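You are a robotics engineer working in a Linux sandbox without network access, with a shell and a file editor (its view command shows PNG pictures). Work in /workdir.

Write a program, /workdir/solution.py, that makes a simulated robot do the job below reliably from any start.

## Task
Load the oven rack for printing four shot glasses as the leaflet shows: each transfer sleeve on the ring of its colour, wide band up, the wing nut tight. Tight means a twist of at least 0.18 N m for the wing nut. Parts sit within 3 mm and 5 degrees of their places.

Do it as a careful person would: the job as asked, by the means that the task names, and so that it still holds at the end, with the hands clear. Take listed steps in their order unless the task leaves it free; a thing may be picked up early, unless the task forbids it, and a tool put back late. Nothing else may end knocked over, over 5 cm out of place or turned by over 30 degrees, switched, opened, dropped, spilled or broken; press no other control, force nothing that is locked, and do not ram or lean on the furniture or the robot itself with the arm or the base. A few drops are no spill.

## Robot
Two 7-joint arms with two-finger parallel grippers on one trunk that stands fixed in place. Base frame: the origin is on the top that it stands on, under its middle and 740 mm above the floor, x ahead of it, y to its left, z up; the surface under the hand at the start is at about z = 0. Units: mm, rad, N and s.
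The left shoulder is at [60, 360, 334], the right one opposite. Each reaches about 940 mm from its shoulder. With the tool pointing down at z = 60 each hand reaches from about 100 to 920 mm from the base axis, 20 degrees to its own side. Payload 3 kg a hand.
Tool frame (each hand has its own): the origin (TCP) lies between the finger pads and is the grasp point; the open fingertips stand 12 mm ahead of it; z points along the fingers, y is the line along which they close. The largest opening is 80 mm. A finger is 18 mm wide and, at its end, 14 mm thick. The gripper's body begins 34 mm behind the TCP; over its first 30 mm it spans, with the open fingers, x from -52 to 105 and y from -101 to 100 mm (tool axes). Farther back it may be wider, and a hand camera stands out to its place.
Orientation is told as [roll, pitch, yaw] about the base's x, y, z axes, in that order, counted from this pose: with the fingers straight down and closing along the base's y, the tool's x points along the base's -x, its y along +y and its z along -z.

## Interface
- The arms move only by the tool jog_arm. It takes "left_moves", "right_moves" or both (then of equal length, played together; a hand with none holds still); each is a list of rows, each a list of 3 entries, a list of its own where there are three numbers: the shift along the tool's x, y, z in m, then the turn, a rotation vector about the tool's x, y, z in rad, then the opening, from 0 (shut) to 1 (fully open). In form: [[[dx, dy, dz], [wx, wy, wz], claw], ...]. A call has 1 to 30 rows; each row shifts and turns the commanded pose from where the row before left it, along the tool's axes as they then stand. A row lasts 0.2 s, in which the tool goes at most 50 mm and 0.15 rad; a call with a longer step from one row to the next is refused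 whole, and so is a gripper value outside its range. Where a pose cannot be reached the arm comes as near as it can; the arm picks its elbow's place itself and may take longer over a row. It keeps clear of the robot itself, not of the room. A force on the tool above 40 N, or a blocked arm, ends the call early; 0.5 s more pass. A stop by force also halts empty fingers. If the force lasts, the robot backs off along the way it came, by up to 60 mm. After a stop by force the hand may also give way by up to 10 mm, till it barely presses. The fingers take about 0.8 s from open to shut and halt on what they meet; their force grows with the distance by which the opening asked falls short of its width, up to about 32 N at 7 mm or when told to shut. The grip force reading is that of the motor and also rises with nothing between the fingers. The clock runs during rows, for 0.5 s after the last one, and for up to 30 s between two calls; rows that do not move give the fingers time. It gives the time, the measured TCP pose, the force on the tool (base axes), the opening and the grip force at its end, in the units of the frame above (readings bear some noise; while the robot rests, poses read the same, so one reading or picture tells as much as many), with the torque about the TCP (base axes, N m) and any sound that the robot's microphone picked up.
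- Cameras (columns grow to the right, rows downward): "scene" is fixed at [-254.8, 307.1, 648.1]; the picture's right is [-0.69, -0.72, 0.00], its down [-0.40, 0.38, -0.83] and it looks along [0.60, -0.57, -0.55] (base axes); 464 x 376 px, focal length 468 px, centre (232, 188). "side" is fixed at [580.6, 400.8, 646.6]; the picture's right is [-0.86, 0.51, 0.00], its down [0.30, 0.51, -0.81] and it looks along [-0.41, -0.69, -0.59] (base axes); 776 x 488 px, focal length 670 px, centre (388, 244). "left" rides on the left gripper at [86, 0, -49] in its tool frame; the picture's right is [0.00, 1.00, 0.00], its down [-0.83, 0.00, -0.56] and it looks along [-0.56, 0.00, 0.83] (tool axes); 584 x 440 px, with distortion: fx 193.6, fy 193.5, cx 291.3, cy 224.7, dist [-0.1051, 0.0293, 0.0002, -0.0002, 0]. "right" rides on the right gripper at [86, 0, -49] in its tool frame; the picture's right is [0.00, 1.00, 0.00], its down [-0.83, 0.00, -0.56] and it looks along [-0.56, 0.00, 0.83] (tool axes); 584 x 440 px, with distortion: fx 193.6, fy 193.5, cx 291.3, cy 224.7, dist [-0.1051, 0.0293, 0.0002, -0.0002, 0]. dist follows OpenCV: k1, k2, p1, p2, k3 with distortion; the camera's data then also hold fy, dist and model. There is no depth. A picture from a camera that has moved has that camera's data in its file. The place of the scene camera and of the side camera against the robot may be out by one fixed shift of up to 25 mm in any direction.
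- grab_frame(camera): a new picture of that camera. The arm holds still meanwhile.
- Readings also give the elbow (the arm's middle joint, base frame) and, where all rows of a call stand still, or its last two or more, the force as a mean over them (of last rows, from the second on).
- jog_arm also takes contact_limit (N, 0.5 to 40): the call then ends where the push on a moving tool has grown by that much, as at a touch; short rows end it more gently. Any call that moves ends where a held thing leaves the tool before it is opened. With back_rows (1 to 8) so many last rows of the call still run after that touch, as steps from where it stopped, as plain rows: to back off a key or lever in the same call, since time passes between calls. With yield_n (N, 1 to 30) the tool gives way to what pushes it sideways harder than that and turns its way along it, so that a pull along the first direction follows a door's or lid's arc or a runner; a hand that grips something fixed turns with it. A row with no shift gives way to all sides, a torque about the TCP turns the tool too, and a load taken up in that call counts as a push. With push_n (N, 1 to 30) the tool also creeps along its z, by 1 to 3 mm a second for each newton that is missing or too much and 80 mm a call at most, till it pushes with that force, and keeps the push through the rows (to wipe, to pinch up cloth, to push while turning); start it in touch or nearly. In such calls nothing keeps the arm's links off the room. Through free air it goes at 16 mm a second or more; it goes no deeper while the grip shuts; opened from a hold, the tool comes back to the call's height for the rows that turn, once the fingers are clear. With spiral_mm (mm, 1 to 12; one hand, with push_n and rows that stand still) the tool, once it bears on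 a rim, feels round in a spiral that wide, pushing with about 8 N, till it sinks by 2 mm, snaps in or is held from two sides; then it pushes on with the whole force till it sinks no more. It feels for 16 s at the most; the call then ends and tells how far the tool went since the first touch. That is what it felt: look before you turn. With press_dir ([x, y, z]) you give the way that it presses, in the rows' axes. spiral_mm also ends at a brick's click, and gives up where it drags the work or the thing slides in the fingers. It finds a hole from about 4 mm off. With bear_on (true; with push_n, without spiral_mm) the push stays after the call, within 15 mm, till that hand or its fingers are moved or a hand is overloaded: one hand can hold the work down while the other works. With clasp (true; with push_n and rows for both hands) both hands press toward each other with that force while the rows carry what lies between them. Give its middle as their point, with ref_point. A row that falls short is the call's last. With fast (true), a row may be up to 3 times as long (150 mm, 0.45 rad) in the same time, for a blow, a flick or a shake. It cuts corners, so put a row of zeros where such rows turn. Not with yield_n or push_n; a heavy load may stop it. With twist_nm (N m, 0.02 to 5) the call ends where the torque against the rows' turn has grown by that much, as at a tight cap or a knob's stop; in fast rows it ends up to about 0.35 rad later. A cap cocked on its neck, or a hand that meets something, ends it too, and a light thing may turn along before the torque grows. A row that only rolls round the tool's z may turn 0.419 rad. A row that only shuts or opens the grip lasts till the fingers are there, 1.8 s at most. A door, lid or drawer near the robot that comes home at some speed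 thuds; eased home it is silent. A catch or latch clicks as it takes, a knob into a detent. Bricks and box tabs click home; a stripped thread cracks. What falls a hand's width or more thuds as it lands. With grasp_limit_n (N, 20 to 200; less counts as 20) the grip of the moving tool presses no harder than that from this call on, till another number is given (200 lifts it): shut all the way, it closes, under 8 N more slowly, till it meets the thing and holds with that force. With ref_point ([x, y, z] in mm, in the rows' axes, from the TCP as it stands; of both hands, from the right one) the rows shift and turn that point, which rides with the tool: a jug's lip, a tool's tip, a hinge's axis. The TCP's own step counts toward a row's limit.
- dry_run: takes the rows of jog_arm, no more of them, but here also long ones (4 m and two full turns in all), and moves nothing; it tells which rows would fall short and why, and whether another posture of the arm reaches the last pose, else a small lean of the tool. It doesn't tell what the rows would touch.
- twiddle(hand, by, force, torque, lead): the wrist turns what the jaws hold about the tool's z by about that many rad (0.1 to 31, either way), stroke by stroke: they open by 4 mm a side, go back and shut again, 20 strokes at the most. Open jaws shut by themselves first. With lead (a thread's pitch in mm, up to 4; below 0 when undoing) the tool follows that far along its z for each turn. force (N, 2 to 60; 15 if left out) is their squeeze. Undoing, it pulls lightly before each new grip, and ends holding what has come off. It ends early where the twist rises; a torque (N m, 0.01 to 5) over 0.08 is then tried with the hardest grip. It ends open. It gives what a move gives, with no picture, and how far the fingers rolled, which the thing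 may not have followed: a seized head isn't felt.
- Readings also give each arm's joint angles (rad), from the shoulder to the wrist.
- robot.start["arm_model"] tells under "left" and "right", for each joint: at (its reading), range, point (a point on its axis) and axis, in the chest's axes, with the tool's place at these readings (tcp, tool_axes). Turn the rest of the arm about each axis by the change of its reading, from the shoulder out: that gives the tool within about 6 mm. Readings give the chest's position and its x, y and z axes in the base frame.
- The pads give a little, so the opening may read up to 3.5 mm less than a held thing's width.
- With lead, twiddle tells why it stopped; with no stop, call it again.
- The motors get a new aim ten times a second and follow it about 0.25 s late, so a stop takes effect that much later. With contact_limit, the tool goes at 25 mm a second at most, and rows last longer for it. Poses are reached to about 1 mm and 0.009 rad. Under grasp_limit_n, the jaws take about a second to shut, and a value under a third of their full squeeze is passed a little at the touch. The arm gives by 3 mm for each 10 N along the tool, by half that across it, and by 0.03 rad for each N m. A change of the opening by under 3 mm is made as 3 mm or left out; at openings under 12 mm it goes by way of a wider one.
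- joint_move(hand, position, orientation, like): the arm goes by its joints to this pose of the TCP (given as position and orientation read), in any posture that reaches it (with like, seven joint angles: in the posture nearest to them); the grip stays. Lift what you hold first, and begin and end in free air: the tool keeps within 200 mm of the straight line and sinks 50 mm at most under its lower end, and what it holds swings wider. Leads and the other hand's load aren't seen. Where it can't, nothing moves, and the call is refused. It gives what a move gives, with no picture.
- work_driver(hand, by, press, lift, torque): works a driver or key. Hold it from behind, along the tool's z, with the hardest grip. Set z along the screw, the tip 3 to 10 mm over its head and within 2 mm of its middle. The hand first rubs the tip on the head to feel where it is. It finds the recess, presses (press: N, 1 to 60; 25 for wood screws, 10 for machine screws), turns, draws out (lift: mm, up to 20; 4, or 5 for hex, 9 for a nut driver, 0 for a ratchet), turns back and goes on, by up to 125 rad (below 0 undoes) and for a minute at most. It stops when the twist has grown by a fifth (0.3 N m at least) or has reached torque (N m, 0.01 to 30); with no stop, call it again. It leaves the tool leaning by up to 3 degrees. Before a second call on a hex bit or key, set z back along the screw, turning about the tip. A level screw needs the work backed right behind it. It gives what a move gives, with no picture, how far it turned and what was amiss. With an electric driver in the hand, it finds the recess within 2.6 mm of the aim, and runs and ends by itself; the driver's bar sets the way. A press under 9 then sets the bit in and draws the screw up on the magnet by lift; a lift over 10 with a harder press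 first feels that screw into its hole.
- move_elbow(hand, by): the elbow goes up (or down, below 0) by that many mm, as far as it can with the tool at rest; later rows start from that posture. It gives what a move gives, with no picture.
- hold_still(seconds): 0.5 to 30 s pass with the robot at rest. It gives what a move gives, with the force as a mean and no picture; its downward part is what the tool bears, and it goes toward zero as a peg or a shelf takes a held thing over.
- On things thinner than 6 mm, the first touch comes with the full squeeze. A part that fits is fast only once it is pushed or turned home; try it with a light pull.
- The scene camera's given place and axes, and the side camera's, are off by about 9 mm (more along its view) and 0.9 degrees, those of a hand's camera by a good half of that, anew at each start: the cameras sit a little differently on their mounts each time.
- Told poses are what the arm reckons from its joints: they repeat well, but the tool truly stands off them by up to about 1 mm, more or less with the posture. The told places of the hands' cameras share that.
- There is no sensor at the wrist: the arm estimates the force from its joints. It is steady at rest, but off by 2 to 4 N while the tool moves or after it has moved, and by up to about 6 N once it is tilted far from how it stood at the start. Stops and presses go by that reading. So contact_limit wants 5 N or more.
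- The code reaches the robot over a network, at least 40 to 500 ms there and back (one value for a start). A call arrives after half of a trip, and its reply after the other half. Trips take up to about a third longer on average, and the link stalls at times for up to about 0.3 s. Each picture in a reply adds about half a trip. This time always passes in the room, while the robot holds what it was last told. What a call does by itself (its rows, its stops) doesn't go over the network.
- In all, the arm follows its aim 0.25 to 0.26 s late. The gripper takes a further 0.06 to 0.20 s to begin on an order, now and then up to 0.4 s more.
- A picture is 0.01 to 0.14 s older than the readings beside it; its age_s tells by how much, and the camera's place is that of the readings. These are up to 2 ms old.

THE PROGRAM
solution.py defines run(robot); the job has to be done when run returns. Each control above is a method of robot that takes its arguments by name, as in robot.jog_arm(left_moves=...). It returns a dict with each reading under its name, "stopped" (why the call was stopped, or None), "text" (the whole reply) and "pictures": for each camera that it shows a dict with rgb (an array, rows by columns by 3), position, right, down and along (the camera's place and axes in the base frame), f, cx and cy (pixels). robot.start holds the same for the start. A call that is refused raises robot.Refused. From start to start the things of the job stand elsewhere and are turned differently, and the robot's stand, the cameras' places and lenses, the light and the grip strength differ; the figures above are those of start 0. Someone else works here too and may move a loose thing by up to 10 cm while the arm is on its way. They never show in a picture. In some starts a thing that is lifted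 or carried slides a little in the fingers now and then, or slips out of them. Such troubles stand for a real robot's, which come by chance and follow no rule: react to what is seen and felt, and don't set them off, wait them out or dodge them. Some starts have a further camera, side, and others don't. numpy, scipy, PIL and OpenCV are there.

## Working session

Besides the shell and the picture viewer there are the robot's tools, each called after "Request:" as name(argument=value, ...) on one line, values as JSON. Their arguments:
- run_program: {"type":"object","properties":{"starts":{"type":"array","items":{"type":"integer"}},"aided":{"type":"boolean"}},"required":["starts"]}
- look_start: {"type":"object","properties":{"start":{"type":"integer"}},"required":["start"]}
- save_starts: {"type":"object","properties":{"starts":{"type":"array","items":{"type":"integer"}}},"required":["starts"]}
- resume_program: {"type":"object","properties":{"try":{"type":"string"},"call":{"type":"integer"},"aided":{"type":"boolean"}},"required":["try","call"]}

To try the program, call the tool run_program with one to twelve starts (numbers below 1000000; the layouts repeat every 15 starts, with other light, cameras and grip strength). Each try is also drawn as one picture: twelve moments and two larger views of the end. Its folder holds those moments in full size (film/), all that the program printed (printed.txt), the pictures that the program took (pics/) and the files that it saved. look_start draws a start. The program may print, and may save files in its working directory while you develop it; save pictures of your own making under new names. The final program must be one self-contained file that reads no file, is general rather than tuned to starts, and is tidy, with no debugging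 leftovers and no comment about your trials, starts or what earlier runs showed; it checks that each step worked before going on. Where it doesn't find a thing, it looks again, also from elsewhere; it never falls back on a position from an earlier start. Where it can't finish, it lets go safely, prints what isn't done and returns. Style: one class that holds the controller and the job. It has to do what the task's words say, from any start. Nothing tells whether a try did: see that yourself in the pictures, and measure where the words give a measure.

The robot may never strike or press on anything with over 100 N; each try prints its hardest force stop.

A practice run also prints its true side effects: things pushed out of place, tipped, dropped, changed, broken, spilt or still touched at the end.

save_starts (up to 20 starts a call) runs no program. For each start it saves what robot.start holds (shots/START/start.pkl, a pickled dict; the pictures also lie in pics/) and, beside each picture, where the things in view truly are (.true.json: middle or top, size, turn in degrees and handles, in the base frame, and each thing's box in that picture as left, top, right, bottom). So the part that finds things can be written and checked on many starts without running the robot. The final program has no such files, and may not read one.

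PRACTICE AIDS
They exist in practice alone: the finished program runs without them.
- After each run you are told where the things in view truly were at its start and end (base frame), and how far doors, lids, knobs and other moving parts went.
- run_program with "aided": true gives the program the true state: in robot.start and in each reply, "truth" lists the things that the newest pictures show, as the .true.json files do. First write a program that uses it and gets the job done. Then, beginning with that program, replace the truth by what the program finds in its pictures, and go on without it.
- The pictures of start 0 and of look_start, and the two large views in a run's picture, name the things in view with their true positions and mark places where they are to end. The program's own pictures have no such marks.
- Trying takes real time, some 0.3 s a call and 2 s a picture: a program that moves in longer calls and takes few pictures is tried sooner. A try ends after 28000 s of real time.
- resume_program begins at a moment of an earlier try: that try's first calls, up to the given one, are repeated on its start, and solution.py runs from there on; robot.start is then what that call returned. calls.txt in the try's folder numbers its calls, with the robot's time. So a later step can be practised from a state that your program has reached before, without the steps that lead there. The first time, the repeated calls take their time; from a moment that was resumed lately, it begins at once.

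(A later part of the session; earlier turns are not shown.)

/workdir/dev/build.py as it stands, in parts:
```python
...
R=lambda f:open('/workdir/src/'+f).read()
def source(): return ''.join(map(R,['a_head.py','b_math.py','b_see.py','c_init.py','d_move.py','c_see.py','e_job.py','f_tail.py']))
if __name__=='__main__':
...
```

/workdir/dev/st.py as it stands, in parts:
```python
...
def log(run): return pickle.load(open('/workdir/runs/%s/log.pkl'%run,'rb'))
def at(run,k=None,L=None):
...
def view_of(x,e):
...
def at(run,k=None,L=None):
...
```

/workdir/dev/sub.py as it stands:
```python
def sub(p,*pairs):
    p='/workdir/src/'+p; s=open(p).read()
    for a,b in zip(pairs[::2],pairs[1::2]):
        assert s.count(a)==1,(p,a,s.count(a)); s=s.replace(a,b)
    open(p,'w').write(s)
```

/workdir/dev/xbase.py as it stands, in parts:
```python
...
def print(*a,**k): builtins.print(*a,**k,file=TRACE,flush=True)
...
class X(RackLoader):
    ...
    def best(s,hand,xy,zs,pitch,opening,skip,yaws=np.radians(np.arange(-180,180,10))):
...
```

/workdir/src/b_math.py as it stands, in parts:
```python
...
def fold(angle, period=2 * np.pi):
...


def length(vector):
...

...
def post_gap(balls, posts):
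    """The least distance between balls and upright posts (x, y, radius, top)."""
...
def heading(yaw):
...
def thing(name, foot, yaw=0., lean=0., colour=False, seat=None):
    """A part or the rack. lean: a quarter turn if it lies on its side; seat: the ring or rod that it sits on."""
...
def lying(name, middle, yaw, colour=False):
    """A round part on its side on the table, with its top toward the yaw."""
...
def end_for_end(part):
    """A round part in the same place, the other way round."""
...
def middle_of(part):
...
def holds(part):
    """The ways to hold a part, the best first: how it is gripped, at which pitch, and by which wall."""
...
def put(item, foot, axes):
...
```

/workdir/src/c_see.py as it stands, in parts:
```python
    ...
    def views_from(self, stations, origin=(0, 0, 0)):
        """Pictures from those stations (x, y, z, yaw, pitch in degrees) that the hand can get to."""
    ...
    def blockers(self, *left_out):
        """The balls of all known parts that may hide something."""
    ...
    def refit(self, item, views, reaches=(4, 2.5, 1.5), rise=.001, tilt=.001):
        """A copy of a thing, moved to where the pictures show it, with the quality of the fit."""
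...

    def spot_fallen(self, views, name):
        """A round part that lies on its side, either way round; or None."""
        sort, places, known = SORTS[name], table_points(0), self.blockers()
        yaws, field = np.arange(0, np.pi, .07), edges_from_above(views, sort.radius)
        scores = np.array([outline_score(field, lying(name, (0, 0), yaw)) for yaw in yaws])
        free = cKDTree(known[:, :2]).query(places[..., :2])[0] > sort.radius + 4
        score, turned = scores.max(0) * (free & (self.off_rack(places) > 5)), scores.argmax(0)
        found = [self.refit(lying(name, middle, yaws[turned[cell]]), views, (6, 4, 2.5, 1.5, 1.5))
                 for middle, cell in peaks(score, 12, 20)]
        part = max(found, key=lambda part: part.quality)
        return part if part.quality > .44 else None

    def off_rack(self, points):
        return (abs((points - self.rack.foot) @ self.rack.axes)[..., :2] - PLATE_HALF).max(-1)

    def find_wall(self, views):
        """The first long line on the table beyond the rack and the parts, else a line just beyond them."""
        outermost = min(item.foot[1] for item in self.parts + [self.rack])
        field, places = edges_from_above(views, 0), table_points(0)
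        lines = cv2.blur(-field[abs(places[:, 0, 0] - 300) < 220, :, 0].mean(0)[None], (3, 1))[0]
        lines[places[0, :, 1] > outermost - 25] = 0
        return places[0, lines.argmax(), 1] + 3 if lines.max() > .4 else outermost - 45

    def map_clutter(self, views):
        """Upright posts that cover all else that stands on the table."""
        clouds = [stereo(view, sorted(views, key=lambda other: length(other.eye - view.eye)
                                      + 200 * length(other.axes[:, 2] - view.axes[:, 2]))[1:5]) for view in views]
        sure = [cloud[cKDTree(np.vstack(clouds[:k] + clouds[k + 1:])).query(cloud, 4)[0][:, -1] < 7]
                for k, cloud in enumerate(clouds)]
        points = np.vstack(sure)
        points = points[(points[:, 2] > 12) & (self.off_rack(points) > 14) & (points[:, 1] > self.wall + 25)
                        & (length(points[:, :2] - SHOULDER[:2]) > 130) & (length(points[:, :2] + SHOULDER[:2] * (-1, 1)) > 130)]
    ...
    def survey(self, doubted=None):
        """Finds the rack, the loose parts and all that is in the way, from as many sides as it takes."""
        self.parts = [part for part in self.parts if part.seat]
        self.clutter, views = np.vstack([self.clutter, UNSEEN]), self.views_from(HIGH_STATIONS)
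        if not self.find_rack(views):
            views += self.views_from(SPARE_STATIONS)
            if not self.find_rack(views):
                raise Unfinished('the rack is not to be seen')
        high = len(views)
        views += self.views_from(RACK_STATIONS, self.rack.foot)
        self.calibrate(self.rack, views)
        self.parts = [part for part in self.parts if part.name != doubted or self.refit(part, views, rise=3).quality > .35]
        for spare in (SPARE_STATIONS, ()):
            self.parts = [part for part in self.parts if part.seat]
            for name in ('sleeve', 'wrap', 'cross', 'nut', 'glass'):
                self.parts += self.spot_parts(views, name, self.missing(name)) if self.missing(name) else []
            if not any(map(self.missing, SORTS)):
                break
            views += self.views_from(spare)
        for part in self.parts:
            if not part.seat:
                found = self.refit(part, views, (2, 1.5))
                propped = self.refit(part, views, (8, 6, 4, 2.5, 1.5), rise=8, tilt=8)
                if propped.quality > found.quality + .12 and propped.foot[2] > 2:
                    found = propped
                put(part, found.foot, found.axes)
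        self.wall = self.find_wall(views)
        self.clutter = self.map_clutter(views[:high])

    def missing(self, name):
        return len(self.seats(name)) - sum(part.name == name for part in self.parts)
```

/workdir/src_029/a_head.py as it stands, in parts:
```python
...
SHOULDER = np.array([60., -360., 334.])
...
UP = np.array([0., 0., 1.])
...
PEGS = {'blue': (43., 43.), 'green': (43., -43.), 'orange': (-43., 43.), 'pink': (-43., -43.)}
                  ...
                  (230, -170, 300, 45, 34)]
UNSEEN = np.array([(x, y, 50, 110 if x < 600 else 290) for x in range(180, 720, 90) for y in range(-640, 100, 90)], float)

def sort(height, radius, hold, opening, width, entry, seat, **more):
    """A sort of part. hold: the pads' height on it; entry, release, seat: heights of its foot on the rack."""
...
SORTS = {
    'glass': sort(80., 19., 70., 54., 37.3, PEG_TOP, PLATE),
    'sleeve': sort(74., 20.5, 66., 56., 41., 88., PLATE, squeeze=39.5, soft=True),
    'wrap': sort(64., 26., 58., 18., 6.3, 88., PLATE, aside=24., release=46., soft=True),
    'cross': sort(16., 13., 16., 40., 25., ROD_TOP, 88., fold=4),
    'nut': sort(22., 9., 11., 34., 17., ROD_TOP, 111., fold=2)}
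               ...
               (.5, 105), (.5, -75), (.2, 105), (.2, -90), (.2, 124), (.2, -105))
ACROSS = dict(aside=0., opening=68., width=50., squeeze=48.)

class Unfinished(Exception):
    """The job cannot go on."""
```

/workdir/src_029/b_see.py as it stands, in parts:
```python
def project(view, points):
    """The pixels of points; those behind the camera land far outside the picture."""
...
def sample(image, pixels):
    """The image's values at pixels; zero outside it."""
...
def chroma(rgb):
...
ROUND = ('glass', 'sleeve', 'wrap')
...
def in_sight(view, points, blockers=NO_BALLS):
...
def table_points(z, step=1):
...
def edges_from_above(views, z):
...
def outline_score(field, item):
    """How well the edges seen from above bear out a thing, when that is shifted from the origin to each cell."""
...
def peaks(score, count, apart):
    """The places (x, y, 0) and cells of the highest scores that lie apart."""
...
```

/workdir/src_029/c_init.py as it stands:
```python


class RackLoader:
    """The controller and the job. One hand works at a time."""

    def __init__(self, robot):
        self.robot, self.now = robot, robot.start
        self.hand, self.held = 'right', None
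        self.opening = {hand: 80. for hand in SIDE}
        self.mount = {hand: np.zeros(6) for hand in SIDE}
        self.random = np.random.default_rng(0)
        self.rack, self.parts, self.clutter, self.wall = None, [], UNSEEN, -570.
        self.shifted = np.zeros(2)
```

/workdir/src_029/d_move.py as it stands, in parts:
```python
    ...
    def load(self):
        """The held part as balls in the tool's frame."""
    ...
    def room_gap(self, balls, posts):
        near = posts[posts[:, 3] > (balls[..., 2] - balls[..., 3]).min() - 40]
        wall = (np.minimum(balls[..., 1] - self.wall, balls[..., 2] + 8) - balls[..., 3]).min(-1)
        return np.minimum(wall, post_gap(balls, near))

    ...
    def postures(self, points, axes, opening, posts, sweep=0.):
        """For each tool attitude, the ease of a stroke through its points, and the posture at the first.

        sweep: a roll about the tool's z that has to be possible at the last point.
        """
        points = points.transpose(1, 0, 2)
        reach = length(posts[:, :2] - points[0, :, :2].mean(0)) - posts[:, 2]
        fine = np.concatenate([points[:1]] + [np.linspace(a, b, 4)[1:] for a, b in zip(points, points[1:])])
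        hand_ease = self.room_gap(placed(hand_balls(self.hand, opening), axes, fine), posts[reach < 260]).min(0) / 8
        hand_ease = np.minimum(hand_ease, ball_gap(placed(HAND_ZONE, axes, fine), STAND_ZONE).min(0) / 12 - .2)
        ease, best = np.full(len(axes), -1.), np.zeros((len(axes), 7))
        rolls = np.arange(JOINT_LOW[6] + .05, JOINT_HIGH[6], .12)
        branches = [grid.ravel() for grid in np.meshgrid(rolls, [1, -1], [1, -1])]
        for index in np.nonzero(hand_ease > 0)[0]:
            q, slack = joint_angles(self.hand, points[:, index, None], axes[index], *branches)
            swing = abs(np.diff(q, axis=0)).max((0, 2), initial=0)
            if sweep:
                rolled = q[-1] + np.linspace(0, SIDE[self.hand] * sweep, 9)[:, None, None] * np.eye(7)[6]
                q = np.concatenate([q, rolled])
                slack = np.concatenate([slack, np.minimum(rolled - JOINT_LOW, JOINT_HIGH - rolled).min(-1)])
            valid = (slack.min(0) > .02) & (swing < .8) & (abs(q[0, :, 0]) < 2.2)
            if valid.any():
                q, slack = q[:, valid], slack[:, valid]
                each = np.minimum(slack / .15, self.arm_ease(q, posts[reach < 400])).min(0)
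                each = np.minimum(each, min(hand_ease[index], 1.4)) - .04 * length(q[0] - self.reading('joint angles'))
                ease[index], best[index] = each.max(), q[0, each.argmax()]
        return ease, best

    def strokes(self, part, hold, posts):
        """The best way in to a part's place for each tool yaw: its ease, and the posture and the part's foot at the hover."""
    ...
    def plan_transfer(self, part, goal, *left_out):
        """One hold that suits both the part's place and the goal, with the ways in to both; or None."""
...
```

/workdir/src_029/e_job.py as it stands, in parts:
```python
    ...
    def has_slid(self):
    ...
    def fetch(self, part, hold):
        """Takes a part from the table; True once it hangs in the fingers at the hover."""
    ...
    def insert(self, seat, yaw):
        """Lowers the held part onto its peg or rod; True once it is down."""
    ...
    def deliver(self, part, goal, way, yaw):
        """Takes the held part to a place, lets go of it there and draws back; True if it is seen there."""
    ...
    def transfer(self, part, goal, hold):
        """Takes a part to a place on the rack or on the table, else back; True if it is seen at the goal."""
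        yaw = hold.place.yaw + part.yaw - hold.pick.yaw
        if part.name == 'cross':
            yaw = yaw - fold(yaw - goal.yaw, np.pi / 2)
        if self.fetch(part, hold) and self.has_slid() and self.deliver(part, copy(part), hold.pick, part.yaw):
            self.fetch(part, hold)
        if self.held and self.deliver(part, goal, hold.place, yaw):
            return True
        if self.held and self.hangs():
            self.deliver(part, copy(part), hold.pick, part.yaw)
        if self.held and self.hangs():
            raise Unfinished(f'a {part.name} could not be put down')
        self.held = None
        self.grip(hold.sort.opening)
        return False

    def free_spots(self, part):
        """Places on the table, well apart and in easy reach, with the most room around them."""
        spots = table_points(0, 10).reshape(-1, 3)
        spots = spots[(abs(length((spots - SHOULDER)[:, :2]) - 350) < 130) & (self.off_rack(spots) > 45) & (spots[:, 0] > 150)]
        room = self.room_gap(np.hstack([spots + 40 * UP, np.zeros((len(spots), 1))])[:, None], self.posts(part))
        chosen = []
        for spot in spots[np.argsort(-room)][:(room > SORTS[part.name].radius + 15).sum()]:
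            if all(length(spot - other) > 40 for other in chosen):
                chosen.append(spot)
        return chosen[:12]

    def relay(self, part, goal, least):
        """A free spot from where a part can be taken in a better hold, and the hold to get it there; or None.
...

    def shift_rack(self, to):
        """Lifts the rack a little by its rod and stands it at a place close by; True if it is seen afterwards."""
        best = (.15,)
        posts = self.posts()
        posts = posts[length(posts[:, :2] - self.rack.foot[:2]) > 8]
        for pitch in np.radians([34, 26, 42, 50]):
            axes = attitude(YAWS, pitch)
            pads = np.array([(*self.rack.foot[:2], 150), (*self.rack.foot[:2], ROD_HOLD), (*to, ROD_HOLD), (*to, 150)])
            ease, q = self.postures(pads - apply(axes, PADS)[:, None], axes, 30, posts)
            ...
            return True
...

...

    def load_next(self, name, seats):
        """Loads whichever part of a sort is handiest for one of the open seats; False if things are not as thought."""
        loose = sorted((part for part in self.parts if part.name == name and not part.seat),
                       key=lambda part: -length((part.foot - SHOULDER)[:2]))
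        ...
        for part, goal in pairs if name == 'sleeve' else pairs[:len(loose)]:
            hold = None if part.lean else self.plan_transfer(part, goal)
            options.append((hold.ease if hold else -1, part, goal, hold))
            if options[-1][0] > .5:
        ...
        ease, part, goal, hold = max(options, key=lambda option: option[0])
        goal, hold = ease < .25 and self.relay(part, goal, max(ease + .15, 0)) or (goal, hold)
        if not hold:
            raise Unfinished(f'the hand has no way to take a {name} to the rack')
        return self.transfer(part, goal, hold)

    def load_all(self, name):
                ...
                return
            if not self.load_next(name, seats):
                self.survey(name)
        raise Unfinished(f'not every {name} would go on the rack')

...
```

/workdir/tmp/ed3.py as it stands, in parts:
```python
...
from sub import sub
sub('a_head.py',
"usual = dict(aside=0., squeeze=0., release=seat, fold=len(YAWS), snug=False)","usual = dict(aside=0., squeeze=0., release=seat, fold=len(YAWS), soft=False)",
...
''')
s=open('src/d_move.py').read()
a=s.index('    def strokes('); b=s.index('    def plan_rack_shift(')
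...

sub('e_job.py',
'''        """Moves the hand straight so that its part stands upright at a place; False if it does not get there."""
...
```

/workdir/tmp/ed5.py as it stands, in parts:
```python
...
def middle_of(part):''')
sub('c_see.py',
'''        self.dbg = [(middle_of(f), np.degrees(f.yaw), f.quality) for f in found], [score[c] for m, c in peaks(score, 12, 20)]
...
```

View /workdir/tmp/o.png

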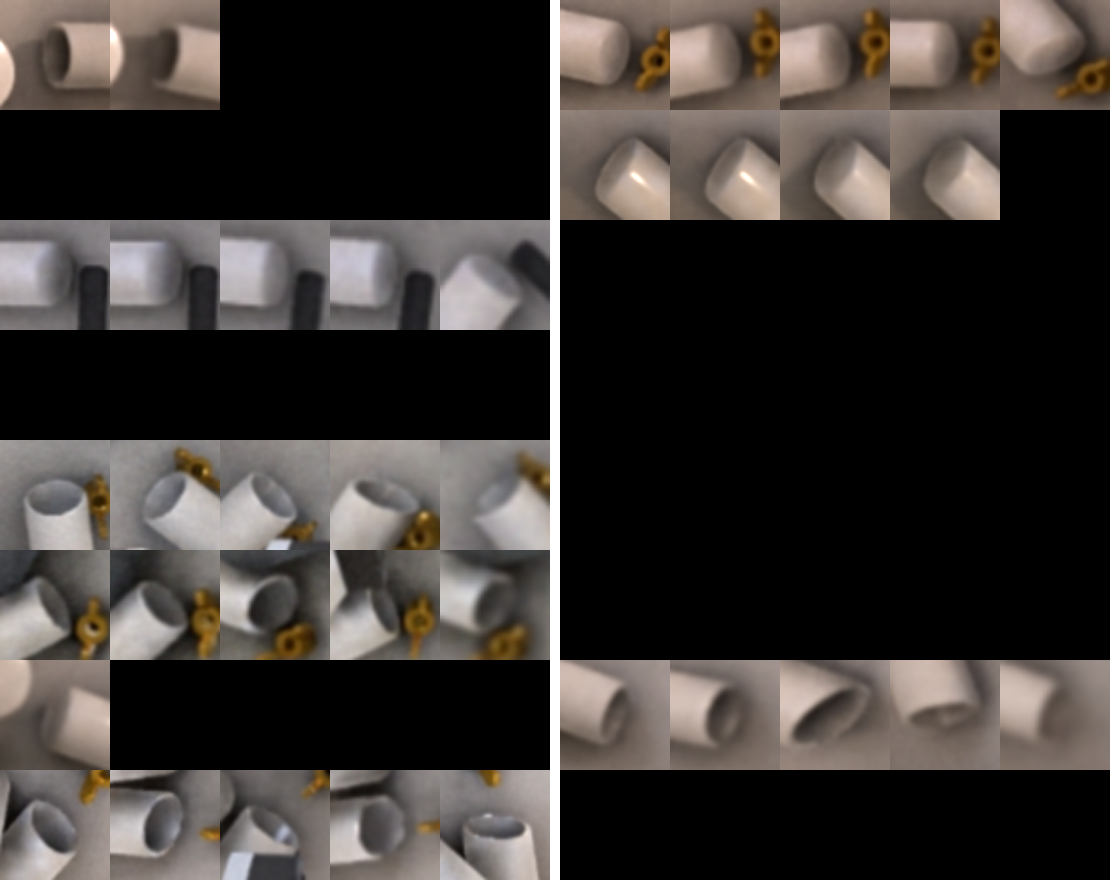

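```bash
cd /workdir; cat > tmp/t15.py <<'E'
exec(open('/workdir/dev/st.py').read())
D=pickle.load(open('/workdir/tmp/ends.pkl','rb'))
for run,f,views,B in D:
    for z,n in ((0,-1),(80,1)):
        c=f.foot+z*f.axes[:,2]; out=[]
        for v in views:
            face=n*f.axes[:,2]@(v.eye-c)/length(v.eye-c)
            P=c+np.array([[(0,y,0)@f.axes.T+h*UP for y in (-5,0,5)] for h in (8,-10)]+[[(0,y,-n*5)@f.axes.T+18.5*UP for y in (-5,0,5)]])
            if face>.3 and in_sight(v,P,B).all():
                b=np.log(sample(v.rgb,project(v,P)).mean((1,2))); out.append((face/length(v.eye-c)*193,b[0]-b[1],b[0]-b[2]))
        out.sort(reverse=True)
        if out: print(run,z,' | '.join('%.2f %+.2f %+.2f'%o for o in out[:6]))
E
python tmp/t15.py; for r in 8 10; do grep -A14 "PLAN wrap" runs/030_start$r/trace.txt | cut -c1-200 | tail -9; done;  grep -A18 "PLAN glass" runs/030_start0/trace.txt | cut -c1-200 | tail -13; grep -A28 "PLAN wrap" runs/030_start0/trace.txt | cut -c1-200 | tail -16
```

```text
030_start8 0 0.35 -0.60 -1.33 | 0.23 -0.46 -1.41
030_start8 80 0.37 +0.37 -0.28 | 0.29 +0.42 -0.35 | 0.29 +0.44 -0.41 | 0.24 +0.53 -0.26 | 0.24 +0.54 -0.26 | 0.24 +0.35 -0.36
030_start5 80 0.27 +0.33 -0.36 | 0.27 +0.34 -0.37 | 0.23 +0.14 -0.32 | 0.23 +0.14 -0.33
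030_start10 0 0.32 +0.51 -0.35 | 0.32 +0.53 -0.38 | 0.19 +0.22 -0.39 | 0.19 +0.33 -0.41 | 0.16 +0.15 -0.42 | 0.16 +0.19 -0.41
027_start16 0 0.42 -0.35 -0.74 | 0.31 -0.31 -0.66 | 0.29 -0.28 -0.68 | 0.21 -0.44 -0.89 | 0.17 -0.10 -0.51 | 0.14 -0.09 -0.50
029_start18 0 0.33 -0.65 -1.64 | 0.28 -0.35 -1.24 | 0.24 -0.17 -1.10 | 0.22 -0.36 -1.43 | 0.20 -0.28 -1.19
029_start20 0 0.24 +0.08 -0.57
029_start20 80 0.28 -0.39 -1.13 | 0.28 -0.58 -1.18 | 0.23 -0.24 -0.89 | 0.17 -0.18 -0.76 | 0.15 -0.11 -0.72 | 0.12 +0.08 -0.60
029_start22 0 0.37 -0.63 -1.07 | 0.37 -0.69 -1.14 | 0.34 -0.53 -1.08 | 0.25 -0.38 -0.80 | 0.22 -0.41 -0.98 | 0.22 -0.30 -0.74
      #81 pic [24]
        TRUTH shot glass box [298.0, -50.0, 23.0] yaw -88.0 tilt 0 [0.0, 45.0]
   < refit <wrap [ 306.4  -248.22   -0.  ] y112 q0.63> [view] [6 4 2.50 1.50] = <wrap [ 306.19 -247.43   -0.  ] y112 q0.61>
  < sight <wrap [ 306.19 -247.43   -0.  ] y112 q0.63> = True
      #82 jog_a r t149 [308.5, -251.7, 77.3] [0, 68, -68] F [1.7, 2.3, -0.2] Tz 0.38 w 67.6 0.0   
      #83 pic [25]
   < refit <wrap [ 306.19 -247.43   -0.  ] y112 q0.63> [view] [6 4 2.50 1.50] = <wrap [ 306.05 -247.33   -0.  ] y112 q0.51>
  < sight <wrap [ 306.05 -247.33   -0.  ] y112 q0.63> = True
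      #84 jog_a r t150 [308.4, -251.6, 75.9] [0, 68, -67] F [2.5, 1.9, -0.1] Tz 0.45 w 67.6 0.1   
   < refit <wrap [ 291.   -247.31   -0.  ] y135 q0.68> [view] [6 4 2.50 1.50] = <wrap [ 289.82 -246.46   -0.  ] y135 q0.74>
  < sight <wrap [ 289.82 -246.46   -0.  ] y135 q0.68> = True
      #53 jog_a r t96 [293.1, -249.5, 78.1] [0, 68, -45] F [3.0, 1.0, 5.0] Tz 0.16 w 68.2 0.1   
      #54 pic [17]
        TRUTH shot glass box [298.0, -50.0, 23.0] yaw -88.0 tilt 0 [0.0, 45.0]
   < refit <wrap [ 289.82 -246.46   -0.  ] y135 q0.68> [view] [6 4 2.50 1.50] = <wrap [ 289.86 -246.42   -0.  ] y135 q0.59>
  < sight <wrap [ 289.86 -246.42   -0.  ] y135 q0.68> = True
      #55 jog_a r t97 [293.3, -249.6, 74.6] [0, 68, -45] F [2.7, 1.3, 4.9] Tz 0.29 w 68.2 0.1   
      #56 jog_a r t98 [292.8, -249.8, 52.7] [0, 68, -45] F [1.7, -0.3, 4.2] Tz 0.1 w 68.2 0.1 {'contact_limit': 7}  
      #25 joint r t48 [341.3, -330.0, 172.2] [-9, 62, 84] F [-0.9, 0.4, 0.1] Tz 0.01 w 79.9 0.1 q [-0.7, -0.3, 1.3, 2.8, -0.7, 1.1, -0.5]   
      REFUSED joint_move [359.278831912489, -349.16870190221607, 170.87303296707847] it found no way there; nothing moved
      REFUSED joint_move [359.278831912489, -349.16870190221607, 170.87303296707847] it found no way there; nothing moved
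      #26 joint r t49 [350.1, -340.8, 171.6] [-6, 65, 93] F [-1.1, -0.2, -0.8] Tz 0.04 w 79.9 0.0 q [-0.7, -0.3, 1.3, 2.8, -0.8, 1.1, -0.5]   
      REFUSED joint_move [359.278831912489, -349.16870190221607, 170.87303296707847] it found no way there; nothing moved
      #27 joint r t50 [354.5, -345.6, 171.4] [-3, 67, 99] F [-2.1, 0.4, 0.7] Tz 0.24 w 79.9 0.0 q [-0.7, -0.3, 1.4, 2.9, -0.9, 1.1, -0.5]   
      REFUSED joint_move [359.278831912489, -349.16870190221607, 170.87303296707847] it found no way there; nothing moved
      REFUSED joint_move [359.278831912489, -349.16870190221607, 170.87303296707847] it found no way there; nothing moved
      #28 joint r t51 [357.0, -347.4, 171.2] [-2, 67, 102] F [-1.9, -0.1, 1.0] Tz 0.22 w 79.9 0.0 q [-0.7, -0.3, 1.4, 2.9, -0.9, 1.1, -0.5]   
      REFUSED joint_move [359.278831912489, -349.16870190221607, 170.87303296707847] it found no way there; nothing moved
      REFUSED joint_move [358.17456963141206, -348.23634813933495, 171.07434139927582] it found no way there; nothing moved
 < fetch  = False (8s)
      #29 jog_a r t52 [356.9, -347.1, 171.0] [-2, 67, 102] F [-1.9, 0.2, 0.6] Tz 0.18 w 54.0 0.2   
      #81 jog_a r t137 [108.4, -93.7, 77.2] [0, -50, -180] F [0.9, 2.7, -1.0] Tz 0.25 w 67.9 0.1   
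      #82 jog_a r t139 [108.8, -93.7, 53.4] [0, -50, -180] F [0.6, 2.1, -0.5] Tz 0.27 w 67.9 0.0 {'contact_limit': 7}  
      #83 jog_a r t140 [108.9, -93.7, 53.7] [0, -50, -180] F [1.2, 2.3, 0.0] Tz 0.23 w 48.4 2.1   
      #84 jog_a r t141 [108.7, -93.8, 79.7] [1, -50, 179] F [0.6, 1.9, -1.9] Tz 0.25 w 48.6 2.9   
      #85 jog_a r t143 [109.4, -94.6, 167.5] [0, -50, -180] F [1.3, 3.0, -0.8] Tz 0.13 w 48.4 1.6   
      #86 pic [29]
        TRUTH silicone wrap [106.0, -94.0, 139.0] yaw -83.0 tilt 0 [107.0, 171.0]
  < measure_held view = [0.54 [ 4.94  0.66  1.41 -0.28 -1.88 -0.  ]]
 < fetch  = True (8s)
 > deliver <wrap [104.92 -93.78   0.  ] y-180 q0.67> <wrap [347.37 -62.37  26.  ] y315 tilt90.0> {yaw=5.50 pitch=0.70 ease=0.55 hover=[375.66 -90.66 165.  ]} 5.50
      #87 joint r t146 [221.7, 20.4, 198.4] [49, -21, 88] F [-0.1, 2.5, -1.0] Tz 0.1 w 48.1 0.6 q [-0.6, 0.5, 1.5, 2.5, 0.4, 0.9, -1.1]   
      #88 joint r t149 [414.7, -128.8, 169.1] [0, 40, -45] F [1.7, 2.0, 0.0] Tz 0.17 w 47.9 0.0 q [-0.6, 0.2, 1.0, 2.5, 0.6, 1.0, 0.7]   
 < deliver  = False (3s)
      #89 jog_a r t150 [414.7, -128.7, 169.0] [0, 40, -45] F [1.7, 1.9, 0.1] Tz 0.17 w 67.9 0.0   
< transfer  = False (12s)
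> survey 
```

```bash
cd /workdir; for r in 8 10 5; do grep -A24 "PLAN wrap" runs/030_start$r/trace.txt | grep -E "#.* (jog|joint)|REFUSED" | cut -c1-150 | tail -7; echo; done; python - <<'E'
exec(open('/workdir/dev/st.py').read())
L=log('030_start0'); e=[e for e in L if e['n']==86][0]
cv2.imwrite('/workdir/tmp/o.png',e['picture']['rgb'][...,::-1])
E
```

```text
      #85 jog_a r t152 [307.3, -251.7, 52.7] [0, 68, -68] F [1.7, 1.8, 1.2] Tz 0.42 w 67.6 0.0 {'contact_limit': 7}  
      #86 jog_a r t153 [307.4, -251.6, 52.9] [0, 68, -68] F [1.0, 1.7, 1.9] Tz 0.29 w 48.0 1.0   
      #87 jog_a r t155 [307.4, -251.7, 52.9] [0, 68, -68] F [0.6, 1.8, 1.0] Tz 0.32 w 68.0 0.2   
      #88 jog_a r t156 [307.4, -252.0, 78.4] [0, 68, -67] F [1.2, 0.8, -2.4] Tz 0.14 w 68.0 0.0   
      #89 jog_a r t158 [322.9, -289.3, 166.3] [0, 68, -67] F [-0.1, 1.4, -2.3] Tz 0.04 w 68.0 0.2   
      #90 jog_a r t159 [323.0, -289.1, 166.1] [0, 68, -67] F [0.0, 1.2, -1.9] Tz 0.05 w 68.0 0.1   
      #91 joint r t161 [411.0, -430.0, 393.8] [0, 5, 0] F [0.3, 1.2, 0.3] Tz -0.23 w 68.0 0.0 q [-1.6, -1.2, 0.9, 2.4, 0.8, 1.8, -1.0]   

      #56 jog_a r t98 [292.8, -249.8, 52.7] [0, 68, -45] F [1.7, -0.3, 4.2] Tz 0.1 w 68.2 0.1 {'contact_limit': 7}  
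      #57 jog_a r t100 [293.3, -249.6, 53.2] [0, 68, -45] F [1.7, -0.6, 4.7] Tz 0.16 w 46.1 0.3   
      #58 jog_a r t100 [293.3, -249.6, 53.2] [0, 68, -45] F [1.7, -0.8, 4.0] Tz 0.16 w 68.4 0.1   
      #59 jog_a r t102 [293.4, -250.2, 78.0] [1, 68, -44] F [3.5, 0.5, 2.0] Tz -0.04 w 68.4 0.0   
      #60 jog_a r t104 [322.8, -279.0, 166.8] [0, 68, -45] F [2.9, -0.1, 2.5] Tz 0.05 w 68.4 0.1   
      #61 jog_a r t104 [322.8, -278.9, 166.7] [0, 68, -45] F [2.9, -0.1, 2.4] Tz 0.05 w 68.4 0.1   
      #62 joint r t107 [411.4, -429.6, 393.9] [0, 5, 0] F [-0.7, 0.1, 1.3] Tz -0.02 w 68.4 0.1 q [-0.8, -0.7, 0.5, 2.4, 0.3, 1.4, -0.5]   

      #53 joint r t106 [347.8, -339.9, 389.6] [0, 8, 0] F [-2.8, -0.2, -1.7] Tz 0.12 w 68.1 0.1 q [-0.6, -0.9, 0.5, 2.6, 0.4, 1.6, -0.3]   
      #55 joint r t107 [411.9, -250.2, 393.4] [0, 5, 0] F [-3.6, -0.1, -2.4] Tz 0.12 w 68.1 0.0 q [-0.6, -0.7, 0.7, 2.4, 0.4, 1.5, -0.1]   
      #57 joint r t109 [366.5, -109.5, 386.8] [0, 10, 0] F [-5.0, -0.3, -2.5] Tz 0.07 w 68.1 0.1 q [-0.5, -0.7, 0.9, 2.3, 0.6, 1.6, 0.2]   
      #59 joint r t110 [268.0, -127.2, 331.3] [0, 34, 50] F [-2.1, 1.4, -0.8] Tz 0.19 w 68.1 0.0 q [-0.1, -0.5, 0.9, 2.4, 0.2, 1.7, -0.3]   
      #61 joint r t112 [333.5, -290.5, 331.0] [0, 34, 0] F [-2.9, 3.0, -2.0] Tz 0.22 w 68.1 0.0 q [-0.5, -0.5, 0.6, 2.5, 0.3, 1.7, -0.1]   
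      #63 joint r t114 [437.2, -369.9, 332.4] [0, 32, 0] F [-5.5, 0.9, -0.4] Tz 0.19 w 68.1 0.1 q [-0.6, -0.2, 0.6, 2.2, 0.1, 1.7, -0.1]   
      #65 joint r t116 [316.8, -474.9, 331.7] [0, 34, -35] F [-1.7, -0.4, -1.8] Tz 0.03 w 68.1 0.1 q [-0.8, -0.4, 0.3, 2.5, 0.2, 1.7, 0.0]   
```

View /workdir/tmp/o.png

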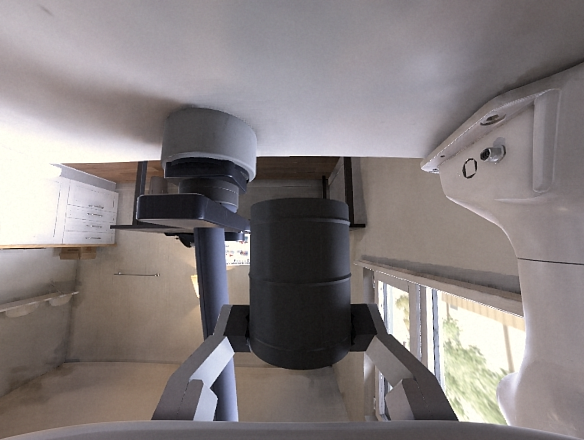

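```bash
cd /workdir; cat > tmp/ed6.py <<'E'
import sys,re; sys.path.insert(0,'/workdir/dev')
from sub import sub
sub('a_head.py',"ACROSS = dict(aside=0., opening=68., width=50., squeeze=48.)","ACROSS = dict(aside=0., opening=68., width=36., squeeze=36.)")
sub('c_init.py',"        self.shifted = np.zeros(2)\n","        self.shifted, self.ground, self.mishaps, self.leeway = np.zeros(2), [], [], 0.\n")
sub('d_move.py',
"        return np.minimum(wall, post_gap(balls, near))","        return np.minimum(wall, post_gap(balls, near)) + self.leeway",
"""                ease[index], best[index] = each.max()""",
"""                each -= .4 * sum(length(q[0] - mishap) < .4 for mishap in self.mishaps)
                ease[index], best[index] = each.max()""")
s=open('/workdir/src/c_see.py').read()
a=s.index('    def spot_fallen'); b=s.index('    def off_rack')
s=s[:a]+'''    def spot_fallen(self, views, name):
        """A round part that lies on its side, if there is one; takes more pictures of its ends."""
        sort, places = SORTS[name], table_points(0)
        yaws, field = np.arange(0, np.pi, .07), edges_from_above(views, sort.radius)
        scores = np.array([outline_score(field, lying(name, (0, 0), yaw)) for yaw in yaws])
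        free = cKDTree(self.blockers()[:, :2]).query(places[..., :2])[0] > sort.radius + 4
        score, turned = scores.max(0) * (free & (self.off_rack(places) > 5)), scores.argmax(0)
        colour = name == 'sleeve' and min(set(PEGS) - {part.colour for part in self.parts})
        found = [self.refit(lying(name, middle, yaws[turned[cell]], colour), views, (6, 4, 2.5, 1.5, 1.5))
                 for middle, cell in peaks(score, 12, 20)]
        part = max(found, key=lambda part: part.quality)
        if part.quality < .42:
            return []
        views += self.views_from([(*out * heading(part.yaw)[:2], z, 0, 34) for out, z in END_STATIONS], middle_of(part))
        part = self.refit(part, views)
        return [max(part, end_for_end(part), key=lambda way: self.topness(way, views))] if part.quality > .48 else []

    def topness(self, part, views):
        """How much a lying part's top looks like one: a sleeve has its wide band there, a glass no shadowed mouth."""
        band = part.name == 'sleeve'
        rows = ((-20, 64), (-20, 68)) if band else ((-8, 80), (10, 80))
        points = part.foot + np.array([[(x, y, z) for y in (-5, 0, 5)] for x, z in rows]) @ part.axes.T
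        marks = []
        for view in views:
            ray = view.eye - points[0, 1]
            if ray @ (UP if band else part.axes[:, 2]) > .3 * length(ray) and in_sight(view, points, self.blockers()).all():
                rgb = sample(view.rgb, project(view, points))
                marks.append(length(chroma(rgb) - view.white).mean() - .5 if band else np.log(rgb[0].mean() / rgb[1].mean()))
        return np.median(marks or 0)

'''+s[b:]
open('/workdir/src/c_see.py','w').write(s)
sub('a_head.py',"UNSEEN =","END_STATIONS = [(150, 210), (190, 310), (-150, 210), (-190, 310)]\nUNSEEN =")
sub('c_see.py',
"""            views += self.views_from(spare)
""","""            views += self.views_from(spare)
        for name in ROUND:
            self.parts += self.spot_fallen(views, name) if self.missing(name) else []
""",
"""                put(part, found.foot, found.axes)
        self.wall""","""                put(part, found.foot, found.axes)
                self.ground.append(part.foot[:2])
        self.wall""")
sub('e_job.py',
'''        spots = spots[(abs(length((spots - SHOULDER)[:, :2]) - 350) < 130) & (self.off_rack(spots) > 45) & (spots[:, 0] > 150)]
''','''        hull = cv2.convexHull(np.float32(self.ground))
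        known = np.array([cv2.pointPolygonTest(hull, spot[:2], True) for spot in spots]) > -25
        spots = spots[known & (abs(length((spots - SHOULDER)[:, :2]) - 350) < 130) & (self.off_rack(spots) > 45)]
''',
'''"""Places on the table, well apart and in easy reach, with the most room around them."""''',
'''"""Places amid those where parts have stood, well apart and in easy reach, with the most room around them."""''',
'''        if self.fetch(part, hold) and self.has_slid() and self.deliver(part, copy(part), hold.pick, part.yaw):
            self.fetch(part, hold)
        if self.held and self.deliver(part, goal, hold.place, yaw):
            return True
''','''        if self.fetch(part, hold) and self.has_slid() and self.deliver(part, copy(part), hold.pick, part.yaw):
            self.fetch(part, hold)
        way = hold.place if self.held else hold.pick
        if self.held and self.deliver(part, goal, way, yaw):
            return True
        self.mishaps.append(way.q)
''',
'''    def shift_rack(self, to):''','''    def plan_clearing(self, part):
        """A loose neighbour that keeps the hand from a part, a free spot for it, and the hold; or None."""
        def access(*left_out):
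            posts = self.posts(part, *left_out)
            return sum(np.clip(max(way.ease for way in self.strokes(part, hold, posts)), 0, .5) for hold in holds(part))

        others = sorted((other for other in self.parts if not other.seat and other is not part),
                        key=lambda other: length(other.foot - middle_of(part)))
        gains = np.diff([access(*others[:count]) for count in range(min(len(others), 4) + 1)])
        for other in (other for other, gain in zip(others, gains) if gain > .15):
            for spot in self.free_spots(other):
                stop = thing(other.name, spot, other.yaw)
                hold = length(spot - middle_of(part)) > 160 and self.plan_transfer(other, stop)
                if hold:
                    return other, stop, hold
        return None

    def shift_rack(self, to):''',
'''            hold = None if part.lean else self.plan_transfer(part, goal)
''','''            hold = None if part.lean and name == 'wrap' else self.plan_transfer(part, goal)
''',
'''        goal, hold = ease < .25 and self.relay(part, goal, max(ease + .15, 0)) or (goal, hold)
        if not hold:
            raise Unfinished(f'the hand has no way to take a {name} to the rack')
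        return self.transfer(part, goal, hold)
''','''        goal, hold = ease < .25 and self.relay(part, goal, max(ease + .15, 0)) or (goal, hold)
        return (part, goal, hold) if hold else self.plan_clearing(part)
''',
'''    def load_next(self, name, seats):
        """Loads whichever part of a sort is handiest for one of the open seats; False if things are not as thought."""
''','''    def plan_next(self, name, seats):
        """The handiest transfer that brings a part of a sort nearer to one of the open seats; or None."""
''',
'''            if not self.load_next(name, seats):
                self.survey(name)
''','''            for self.leeway in (0., 2., 4.):
                plan = self.plan_next(name, seats)
                if plan:
                    break
            if not (plan and self.transfer(*plan)):
                self.leeway = 0.
                self.survey(name)
''')
E
python tmp/ed6.py; sed -n '/def plan_next/,/def withdraw/p' src/e_job.py
```

```text
    def plan_next(self, name, seats):
        """The handiest transfer that brings a part of a sort nearer to one of the open seats; or None."""
        loose = sorted((part for part in self.parts if part.name == name and not part.seat),
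                       key=lambda part: -length((part.foot - SHOULDER)[:2]))
        pairs = [(part, self.goal(name, seat)) for seat in seats for part in loose if part.colour in (False, seat)]
        if not pairs:
            raise Unfinished(f'a {name} is not to be seen')
        options = []
        for part, goal in pairs if name == 'sleeve' else pairs[:len(loose)]:
            hold = None if part.lean and name == 'wrap' else self.plan_transfer(part, goal)
            options.append((hold.ease if hold else -1, part, goal, hold))
            if options[-1][0] > .5:
                break
        ease, part, goal, hold = max(options, key=lambda option: option[0])
        goal, hold = ease < .25 and self.relay(part, goal, max(ease + .15, 0)) or (goal, hold)
        return (part, goal, hold) if hold else self.plan_clearing(part)

    def load_all(self, name):
        """One step of the leaflet."""
        to = self.plan_rack_shift() if name != 'nut' else None
        if to is not None and not self.shift_rack(to):
            self.survey()
        for _ in range(14):
            taken = [part.seat for part in self.parts if part.name == name]
            seats = [seat for seat in self.seats(name) if seat not in taken]
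            if not seats:
                return
            for self.leeway in (0., 2., 4.):
                plan = self.plan_next(name, seats)
                if plan:
                    break
            if not (plan and self.transfer(*plan)):
                self.leeway = 0.
                self.survey(name)
        raise Unfinished(f'not every {name} would go on the rack')

    def withdraw(self):
```

```bash
cd /workdir; cat > tmp/ed7.py <<'E'
import sys,re; sys.path.insert(0,'/workdir/dev')
from sub import sub
sub('d_move.py',"each -= .4 * sum(length(q[0] - mishap) < .4 for mishap in self.mishaps)","each = np.minimum(each, each * .4 ** sum(length(q[0] - mishap) < .4 for mishap in self.mishaps))")
sub('e_job.py',
"""        if not pairs:
            raise Unfinished(f'a {name} is not to be seen')
""","""        if not pairs:
            return None
""",
'''    def load_all(self, name):''','''    def load_next(self, name, seats):
        """Makes the next transfer, at need with less than the usual margins; False if things are not as thought."""
        plan = self.plan_next(name, seats)
        while not plan and self.leeway < 4:
            self.leeway += 2
            plan = self.plan_next(name, seats)
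        done = plan and self.transfer(*plan)
        self.leeway = 0.
        return done

    def load_all(self, name):''',
'''        for _ in range(14):
''','''        setbacks = 0
        for _ in range(20):
''',
'''            for self.leeway in (0., 2., 4.):
                plan = self.plan_next(name, seats)
                if plan:
                    break
            if not (plan and self.transfer(*plan)):
                self.leeway = 0.
                self.survey(name)
        raise Unfinished(f'not every {name} would go on the rack')
''','''            if not self.load_next(name, seats):
                setbacks += 1
                if setbacks > 6:
                    break
                self.survey(name)
        raise Unfinished(f'a {name} is not to be seen' if self.missing(name) else f'a {name} would not go on the rack')
''')
E
python tmp/ed7.py; cat > tmp/t16.py <<'E'
exec(open('/workdir/dev/st.py').read())
for run,name in (('030_start0','sleeve'),('030_start8','sleeve'),('029_start20','sleeve'),('029_start22','sleeve'),('030_start8','glass'),('030_start5','glass'),('030_start10','glass'),('029_start22','glass'),('029_start20','wrap'),('029_start18','wrap')):
    L=log(run); ks=[k for k,e in enumerate(L) if 'survey' in e['stack']]; last=[ks[-1]]
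    for k in ks[-2::-1]:
        if k==last[-1]-1 and len(last)<17: last.append(k)
    x=at(run,None,L); x.held=None; views=[view_of(x,L[k]) for k in last]; x.views_from=lambda *a:[]
    T={t['name']:t for k in last for t in L[k]['truth'] if name in t['name'] and t.get('tilt',0)>60}
    x.parts=[p for p in x.parts if not p.lean]
    f=x.spot_fallen(views,name); print(run,name,len(views),[(t['name'],t['centre'],t['yaw']) for t in T.values()],[(middle_of(p),p.colour,round(np.degrees(fold(p.yaw))),round(x.topness(p,views),2),round(x.topness(end_for_end(p),views),2)) for p in f])
E
python tmp/t16.py | sed 's/np.float[0-9]*//g'
```

```text
030_start0 sleeve 17 [('mountain transfer sleeve', [492.0, -247.0, 21.0], 45.0)] [(array([ 490.87, -247.37,   20.5 ]), 'green', 135, (0.35), (-0.45))]
030_start8 sleeve 17 [('wave transfer sleeve', [371.0, -626.0, 21.0], 136.0)] []
029_start20 sleeve 16 [('mountain transfer sleeve', [445.0, -552.0, 21.0], 15.0)] [(array([ 446.31, -555.81,   20.5 ]), 'green', -75, (0.23), (-0.41))]
029_start22 sleeve 16 [('sunrise transfer sleeve', [455.0, -403.0, 21.0], 137.0)] [(array([ 455.85, -403.89,   20.5 ]), 'orange', -133, (0.47), (-0.27))]
030_start8 glass 17 [('white shot glass', [413.0, -399.0, 19.0], 0.0)] [(array([ 413.91, -399.27,   19.  ]), False, 90, (0.42), (0.0))]
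030_start5 glass 17 [('white shot glass', [477.0, -414.0, 19.0], 135.0)] [(array([ 476.82, -414.23,   19.  ]), False, -135, (0.24), (0.0))]
030_start10 glass 17 [('white shot glass', [416.0, -310.0, 19.0], -135.0)] [(array([ 415.35, -311.07,   19.  ]), False, 135, (0.36), (0.0))]
029_start22 glass 16 [('white shot glass', [486.0, -317.0, 19.0], -127.0)] [(array([ 486.56, -316.81,   19.  ]), False, -37, (0.0), (-0.39))]
029_start20 wrap 16 [('silicone wrap', [298.0, -206.0, 26.0], -4.0)] [(array([ 298.87, -205.56,   26.  ]), False, 86, (0.0), (-1.08))]
029_start18 wrap 16 [('silicone wrap', [387.0, -380.0, 26.0], -120.0)] []
```

```bash
cd /workdir; cat > tmp/t17.py <<'E'
exec(open('/workdir/dev/st.py').read())
rows=[]
for run,name,m,yaw in (('030_start8','sleeve',(371,-626),45),('029_start18','wrap',(387,-380),-30)):
    L=log(run); ks=[k for k,e in enumerate(L) if 'survey' in e['stack']]; last=[ks[-1]]
    for k in ks[-2::-1]:
        if k==last[-1]-1 and len(last)<17: last.append(k)
    x=at(run,None,L); x.held=None; views=[view_of(x,L[k]) for k in last]; x.views_from=lambda *a:[]
    print([(p.name,p.colour,p.foot[:2].round(),round(p.quality,2)) for p in x.parts if p.name==name])
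    f=x.refit(lying(name,m,np.radians(yaw)),views); print(f.quality,middle_of(f))
    field=edges_from_above(views,SORTS[name].radius); sc=outline_score(field,lying(name,(0,0),np.radians(yaw))); P=table_points(0); print(sc[length(P[...,:2]-m)<5].max(), [round(sc[c],2) for _,c in peaks(sc,12,20)])
    m=middle_of(f); al=[v for v in views if in_sight(v,m[None])[0]]; al.sort(key=lambda v:length(v.eye-m)); row=[]
    for v in al[:7]:
        c=project(v,m[None])[0]; r=193*70/((m-v.eye)@v.axes[:,2])
        im=cv2.getRectSubPix(v.rgb,(int(2*r),int(2*r)),tuple(map(float,c))); row.append(cv2.resize(im,(170,170),interpolation=cv2.INTER_CUBIC))
    rows.append(np.hstack(row+[np.zeros((170,170,3),np.float32)]*(7-len(row))))
cv2.imwrite('/workdir/tmp/o.png',np.vstack(rows)[...,::-1].clip(0,255).astype(np.uint8))
E
python tmp/t17.py | sed 's/np.float[0-9]*//g'
```

```text
[('sleeve', 'orange', array([ 295., -528.]), (0.64)), ('sleeve', 'pink', array([ 133., -517.]), (0.63)), ('sleeve', 'green', array([ 502., -582.]), (0.62))]
0.7633829009804505 [ 371.09 -626.78   20.5 ]
0.368744 [(0.37), (0.32), (0.28), (0.27), (0.27), (0.26), (0.26), (0.26), (0.26), (0.25), (0.25), (0.25)]
[('wrap', False, array([ 229., -237.]), (0.75)), ('wrap', False, array([ 117., -171.]), (0.75)), ('wrap', False, array([ 287., -150.]), (0.69))]
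0.6420205557875992 [ 386.81 -379.86   26.  ]
0.3003688 [(0.43), (0.41), (0.4), (0.38), (0.33), (0.3), (0.28), (0.27), (0.25), (0.25), (0.24), (0.24)]
```

View /workdir/tmp/o.png

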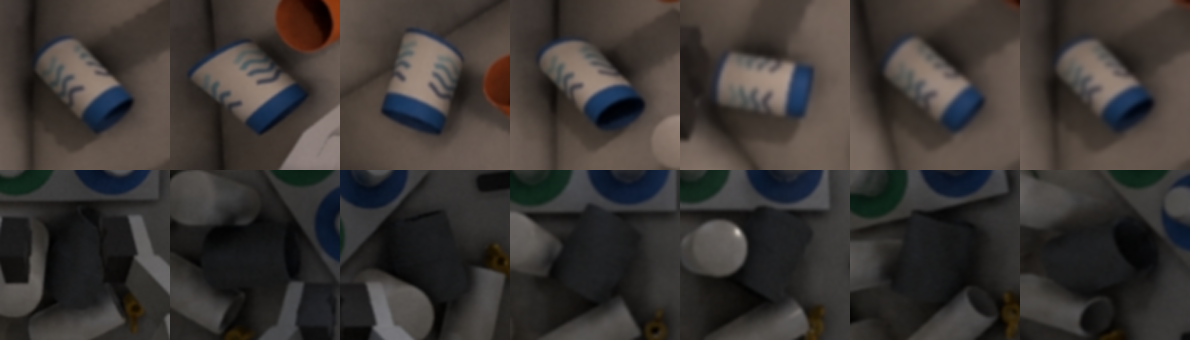

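```bash
cd /workdir; cat > tmp/ed8.py <<'E'
import sys,re; sys.path.insert(0,'/workdir/dev')
from sub import sub
sub('c_see.py',
'''        found = [self.refit(lying(name, middle, yaws[turned[cell]], colour), views, (6, 4, 2.5, 1.5, 1.5))
                 for middle, cell in peaks(score, 12, 20)]
''','''        found = [self.refit(lying(name, middle + along * heading(yaw), yaw, colour), views, (6, 4, 2.5, 1.5, 1.5))
                 for middle, cell in peaks(score, 16, 12) for yaw in [yaws[turned[cell]]] for along in (-12, 0, 12)]
''')
E
python tmp/ed8.py; cat >> tmp/t16.py <<'E'
    if f: x.parts+=f
    t=time.time(); x.parts+=[p for p in at(run,None,L).parts if p.lean]; x.parts=[p for p in x.parts if p.colour!='pink']+[copy(p) for p in x.parts if p.colour=='pink' and not setattr(p,'colour',False)]
    R=x.refit; qs=[]
    def rf(*a,**k):
        r=R(*a,**k); qs.append((round(r.quality,2),middle_of(r)[:2].round().tolist())); return r
    x.refit=rf; x.spot_fallen(views,name); print('     others',sorted(qs)[-1:],'%.0fs'%(time.time()-t))
E
python tmp/t16.py | sed 's/np.float[0-9]*//g' | cut -c1-200
```

```text
030_start0 sleeve 17 [('mountain transfer sleeve', [492.0, -247.0, 21.0], 45.0)] [(array([ 490.87, -247.37,   20.5 ]), 'green', 135, (0.35), (-0.45))]
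     others [((0.59), [586.0, -429.0])] 5s
030_start8 sleeve 17 [('wave transfer sleeve', [371.0, -626.0, 21.0], 136.0)] []
     others [((0.48), [559.0, -422.0])] 5s
029_start20 sleeve 16 [('mountain transfer sleeve', [445.0, -552.0, 21.0], 15.0)] [(array([ 445.48, -552.46,   20.5 ]), 'green', -75, (0.25), (-0.41))]
     others [((0.45), [547.0, -554.0])] 5s
029_start22 sleeve 16 [('sunrise transfer sleeve', [455.0, -403.0, 21.0], 137.0)] [(array([ 455.85, -403.89,   20.5 ]), 'orange', -133, (0.47), (-0.27))]
     others [((0.49), [484.0, -317.0])] 5s
030_start8 glass 17 [('white shot glass', [413.0, -399.0, 19.0], 0.0)] [(array([ 413.91, -399.27,   19.  ]), False, 90, (0.42), (0.0))]
     others [((0.5), [559.0, -420.0])] 4s
030_start5 glass 17 [('white shot glass', [477.0, -414.0, 19.0], 135.0)] [(array([ 476.82, -414.23,   19.  ]), False, -135, (0.24), (0.0))]
     others [((0.53), [546.0, -541.0])] 4s
030_start10 glass 17 [('white shot glass', [416.0, -310.0, 19.0], -135.0)] [(array([ 415.35, -311.07,   19.  ]), False, 135, (0.36), (0.0))]
     others [((0.51), [582.0, -515.0])] 4s
029_start22 glass 16 [('white shot glass', [486.0, -317.0, 19.0], -127.0)] [(array([ 486.56, -316.81,   19.  ]), False, -37, (0.0), (-0.39))]
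     others [((0.45), [575.0, -378.0])] 4s
029_start20 wrap 16 [('silicone wrap', [298.0, -206.0, 26.0], -4.0)] [(array([ 298.87, -205.56,   26.  ]), False, 86, (0.0), (-1.08))]
     others [((0.4), [301.0, -63.0])] 5s
029_start18 wrap 16 [('silicone wrap', [387.0, -380.0, 26.0], -120.0)] []
     others [((0.41), [557.0, -497.0])] 5s
```

```bash
cd /workdir; cat > tmp/ed9.py <<'E'
import sys,re; sys.path.insert(0,'/workdir/dev')
from sub import sub
sub('c_see.py',
'''        free = cKDTree(self.blockers()[:, :2]).query(places[..., :2])[0] > sort.radius + 4
        score, turned = scores.max(0) * (free & (self.off_rack(places) > 5)), scores.argmax(0)
''','''        taken = np.vstack([self.blockers(), self.clutter[self.clutter[:, 3] > 2 * sort.radius + 12]])[:, :2]
        free = (cKDTree(taken).query(places[..., :2])[0] > sort.radius + 4) & (places[..., 1] > self.wall + sort.radius - 8)
        near = cKDTree(self.ground).query(places[..., :2])[0] < 130
        score, turned = scores.max(0) * (free & near & (self.off_rack(places) > 5)), scores.argmax(0)
''',
'''        for name in ROUND:
            self.parts += self.spot_fallen(views, name) if self.missing(name) else []
''','',
'''        self.clutter = self.map_clutter(views[:high])
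''','''        self.clutter = self.map_clutter(views[:high])
        for name in filter(self.missing, ROUND):
            self.parts += self.spot_fallen(views, name)
            self.clutter = self.map_clutter(views[:high])
''')
E
python tmp/ed9.py; sed -i 's/    x.parts=\[p for p in x.parts if not p.lean\]/    x.parts=[p for p in x.parts if not p.lean]; x.ground=[e["foot"] for e in map(vars,at(run,14,L).parts)]; x.ground=np.array(x.ground)[:,:2]/' tmp/t16.py; python tmp/t16.py | sed 's/np.float[0-9]*//g' | cut -c1-200
```

```text
Traceback (most recent call last):
  File "/workdir/tmp/t16.py", line 8, in <module>
    x.parts=[p for p in x.parts if not p.lean]; x.ground=[e["foot"] for e in map(vars,at(run,14,L).parts)]; x.ground=np.array(x.ground)[:,:2]
                                                                                                                     ~~~~~~~~~~~~~~~~~~^^^^^^
IndexError: too many indices for array: array is 1-dimensional, but 2 were indexed
```

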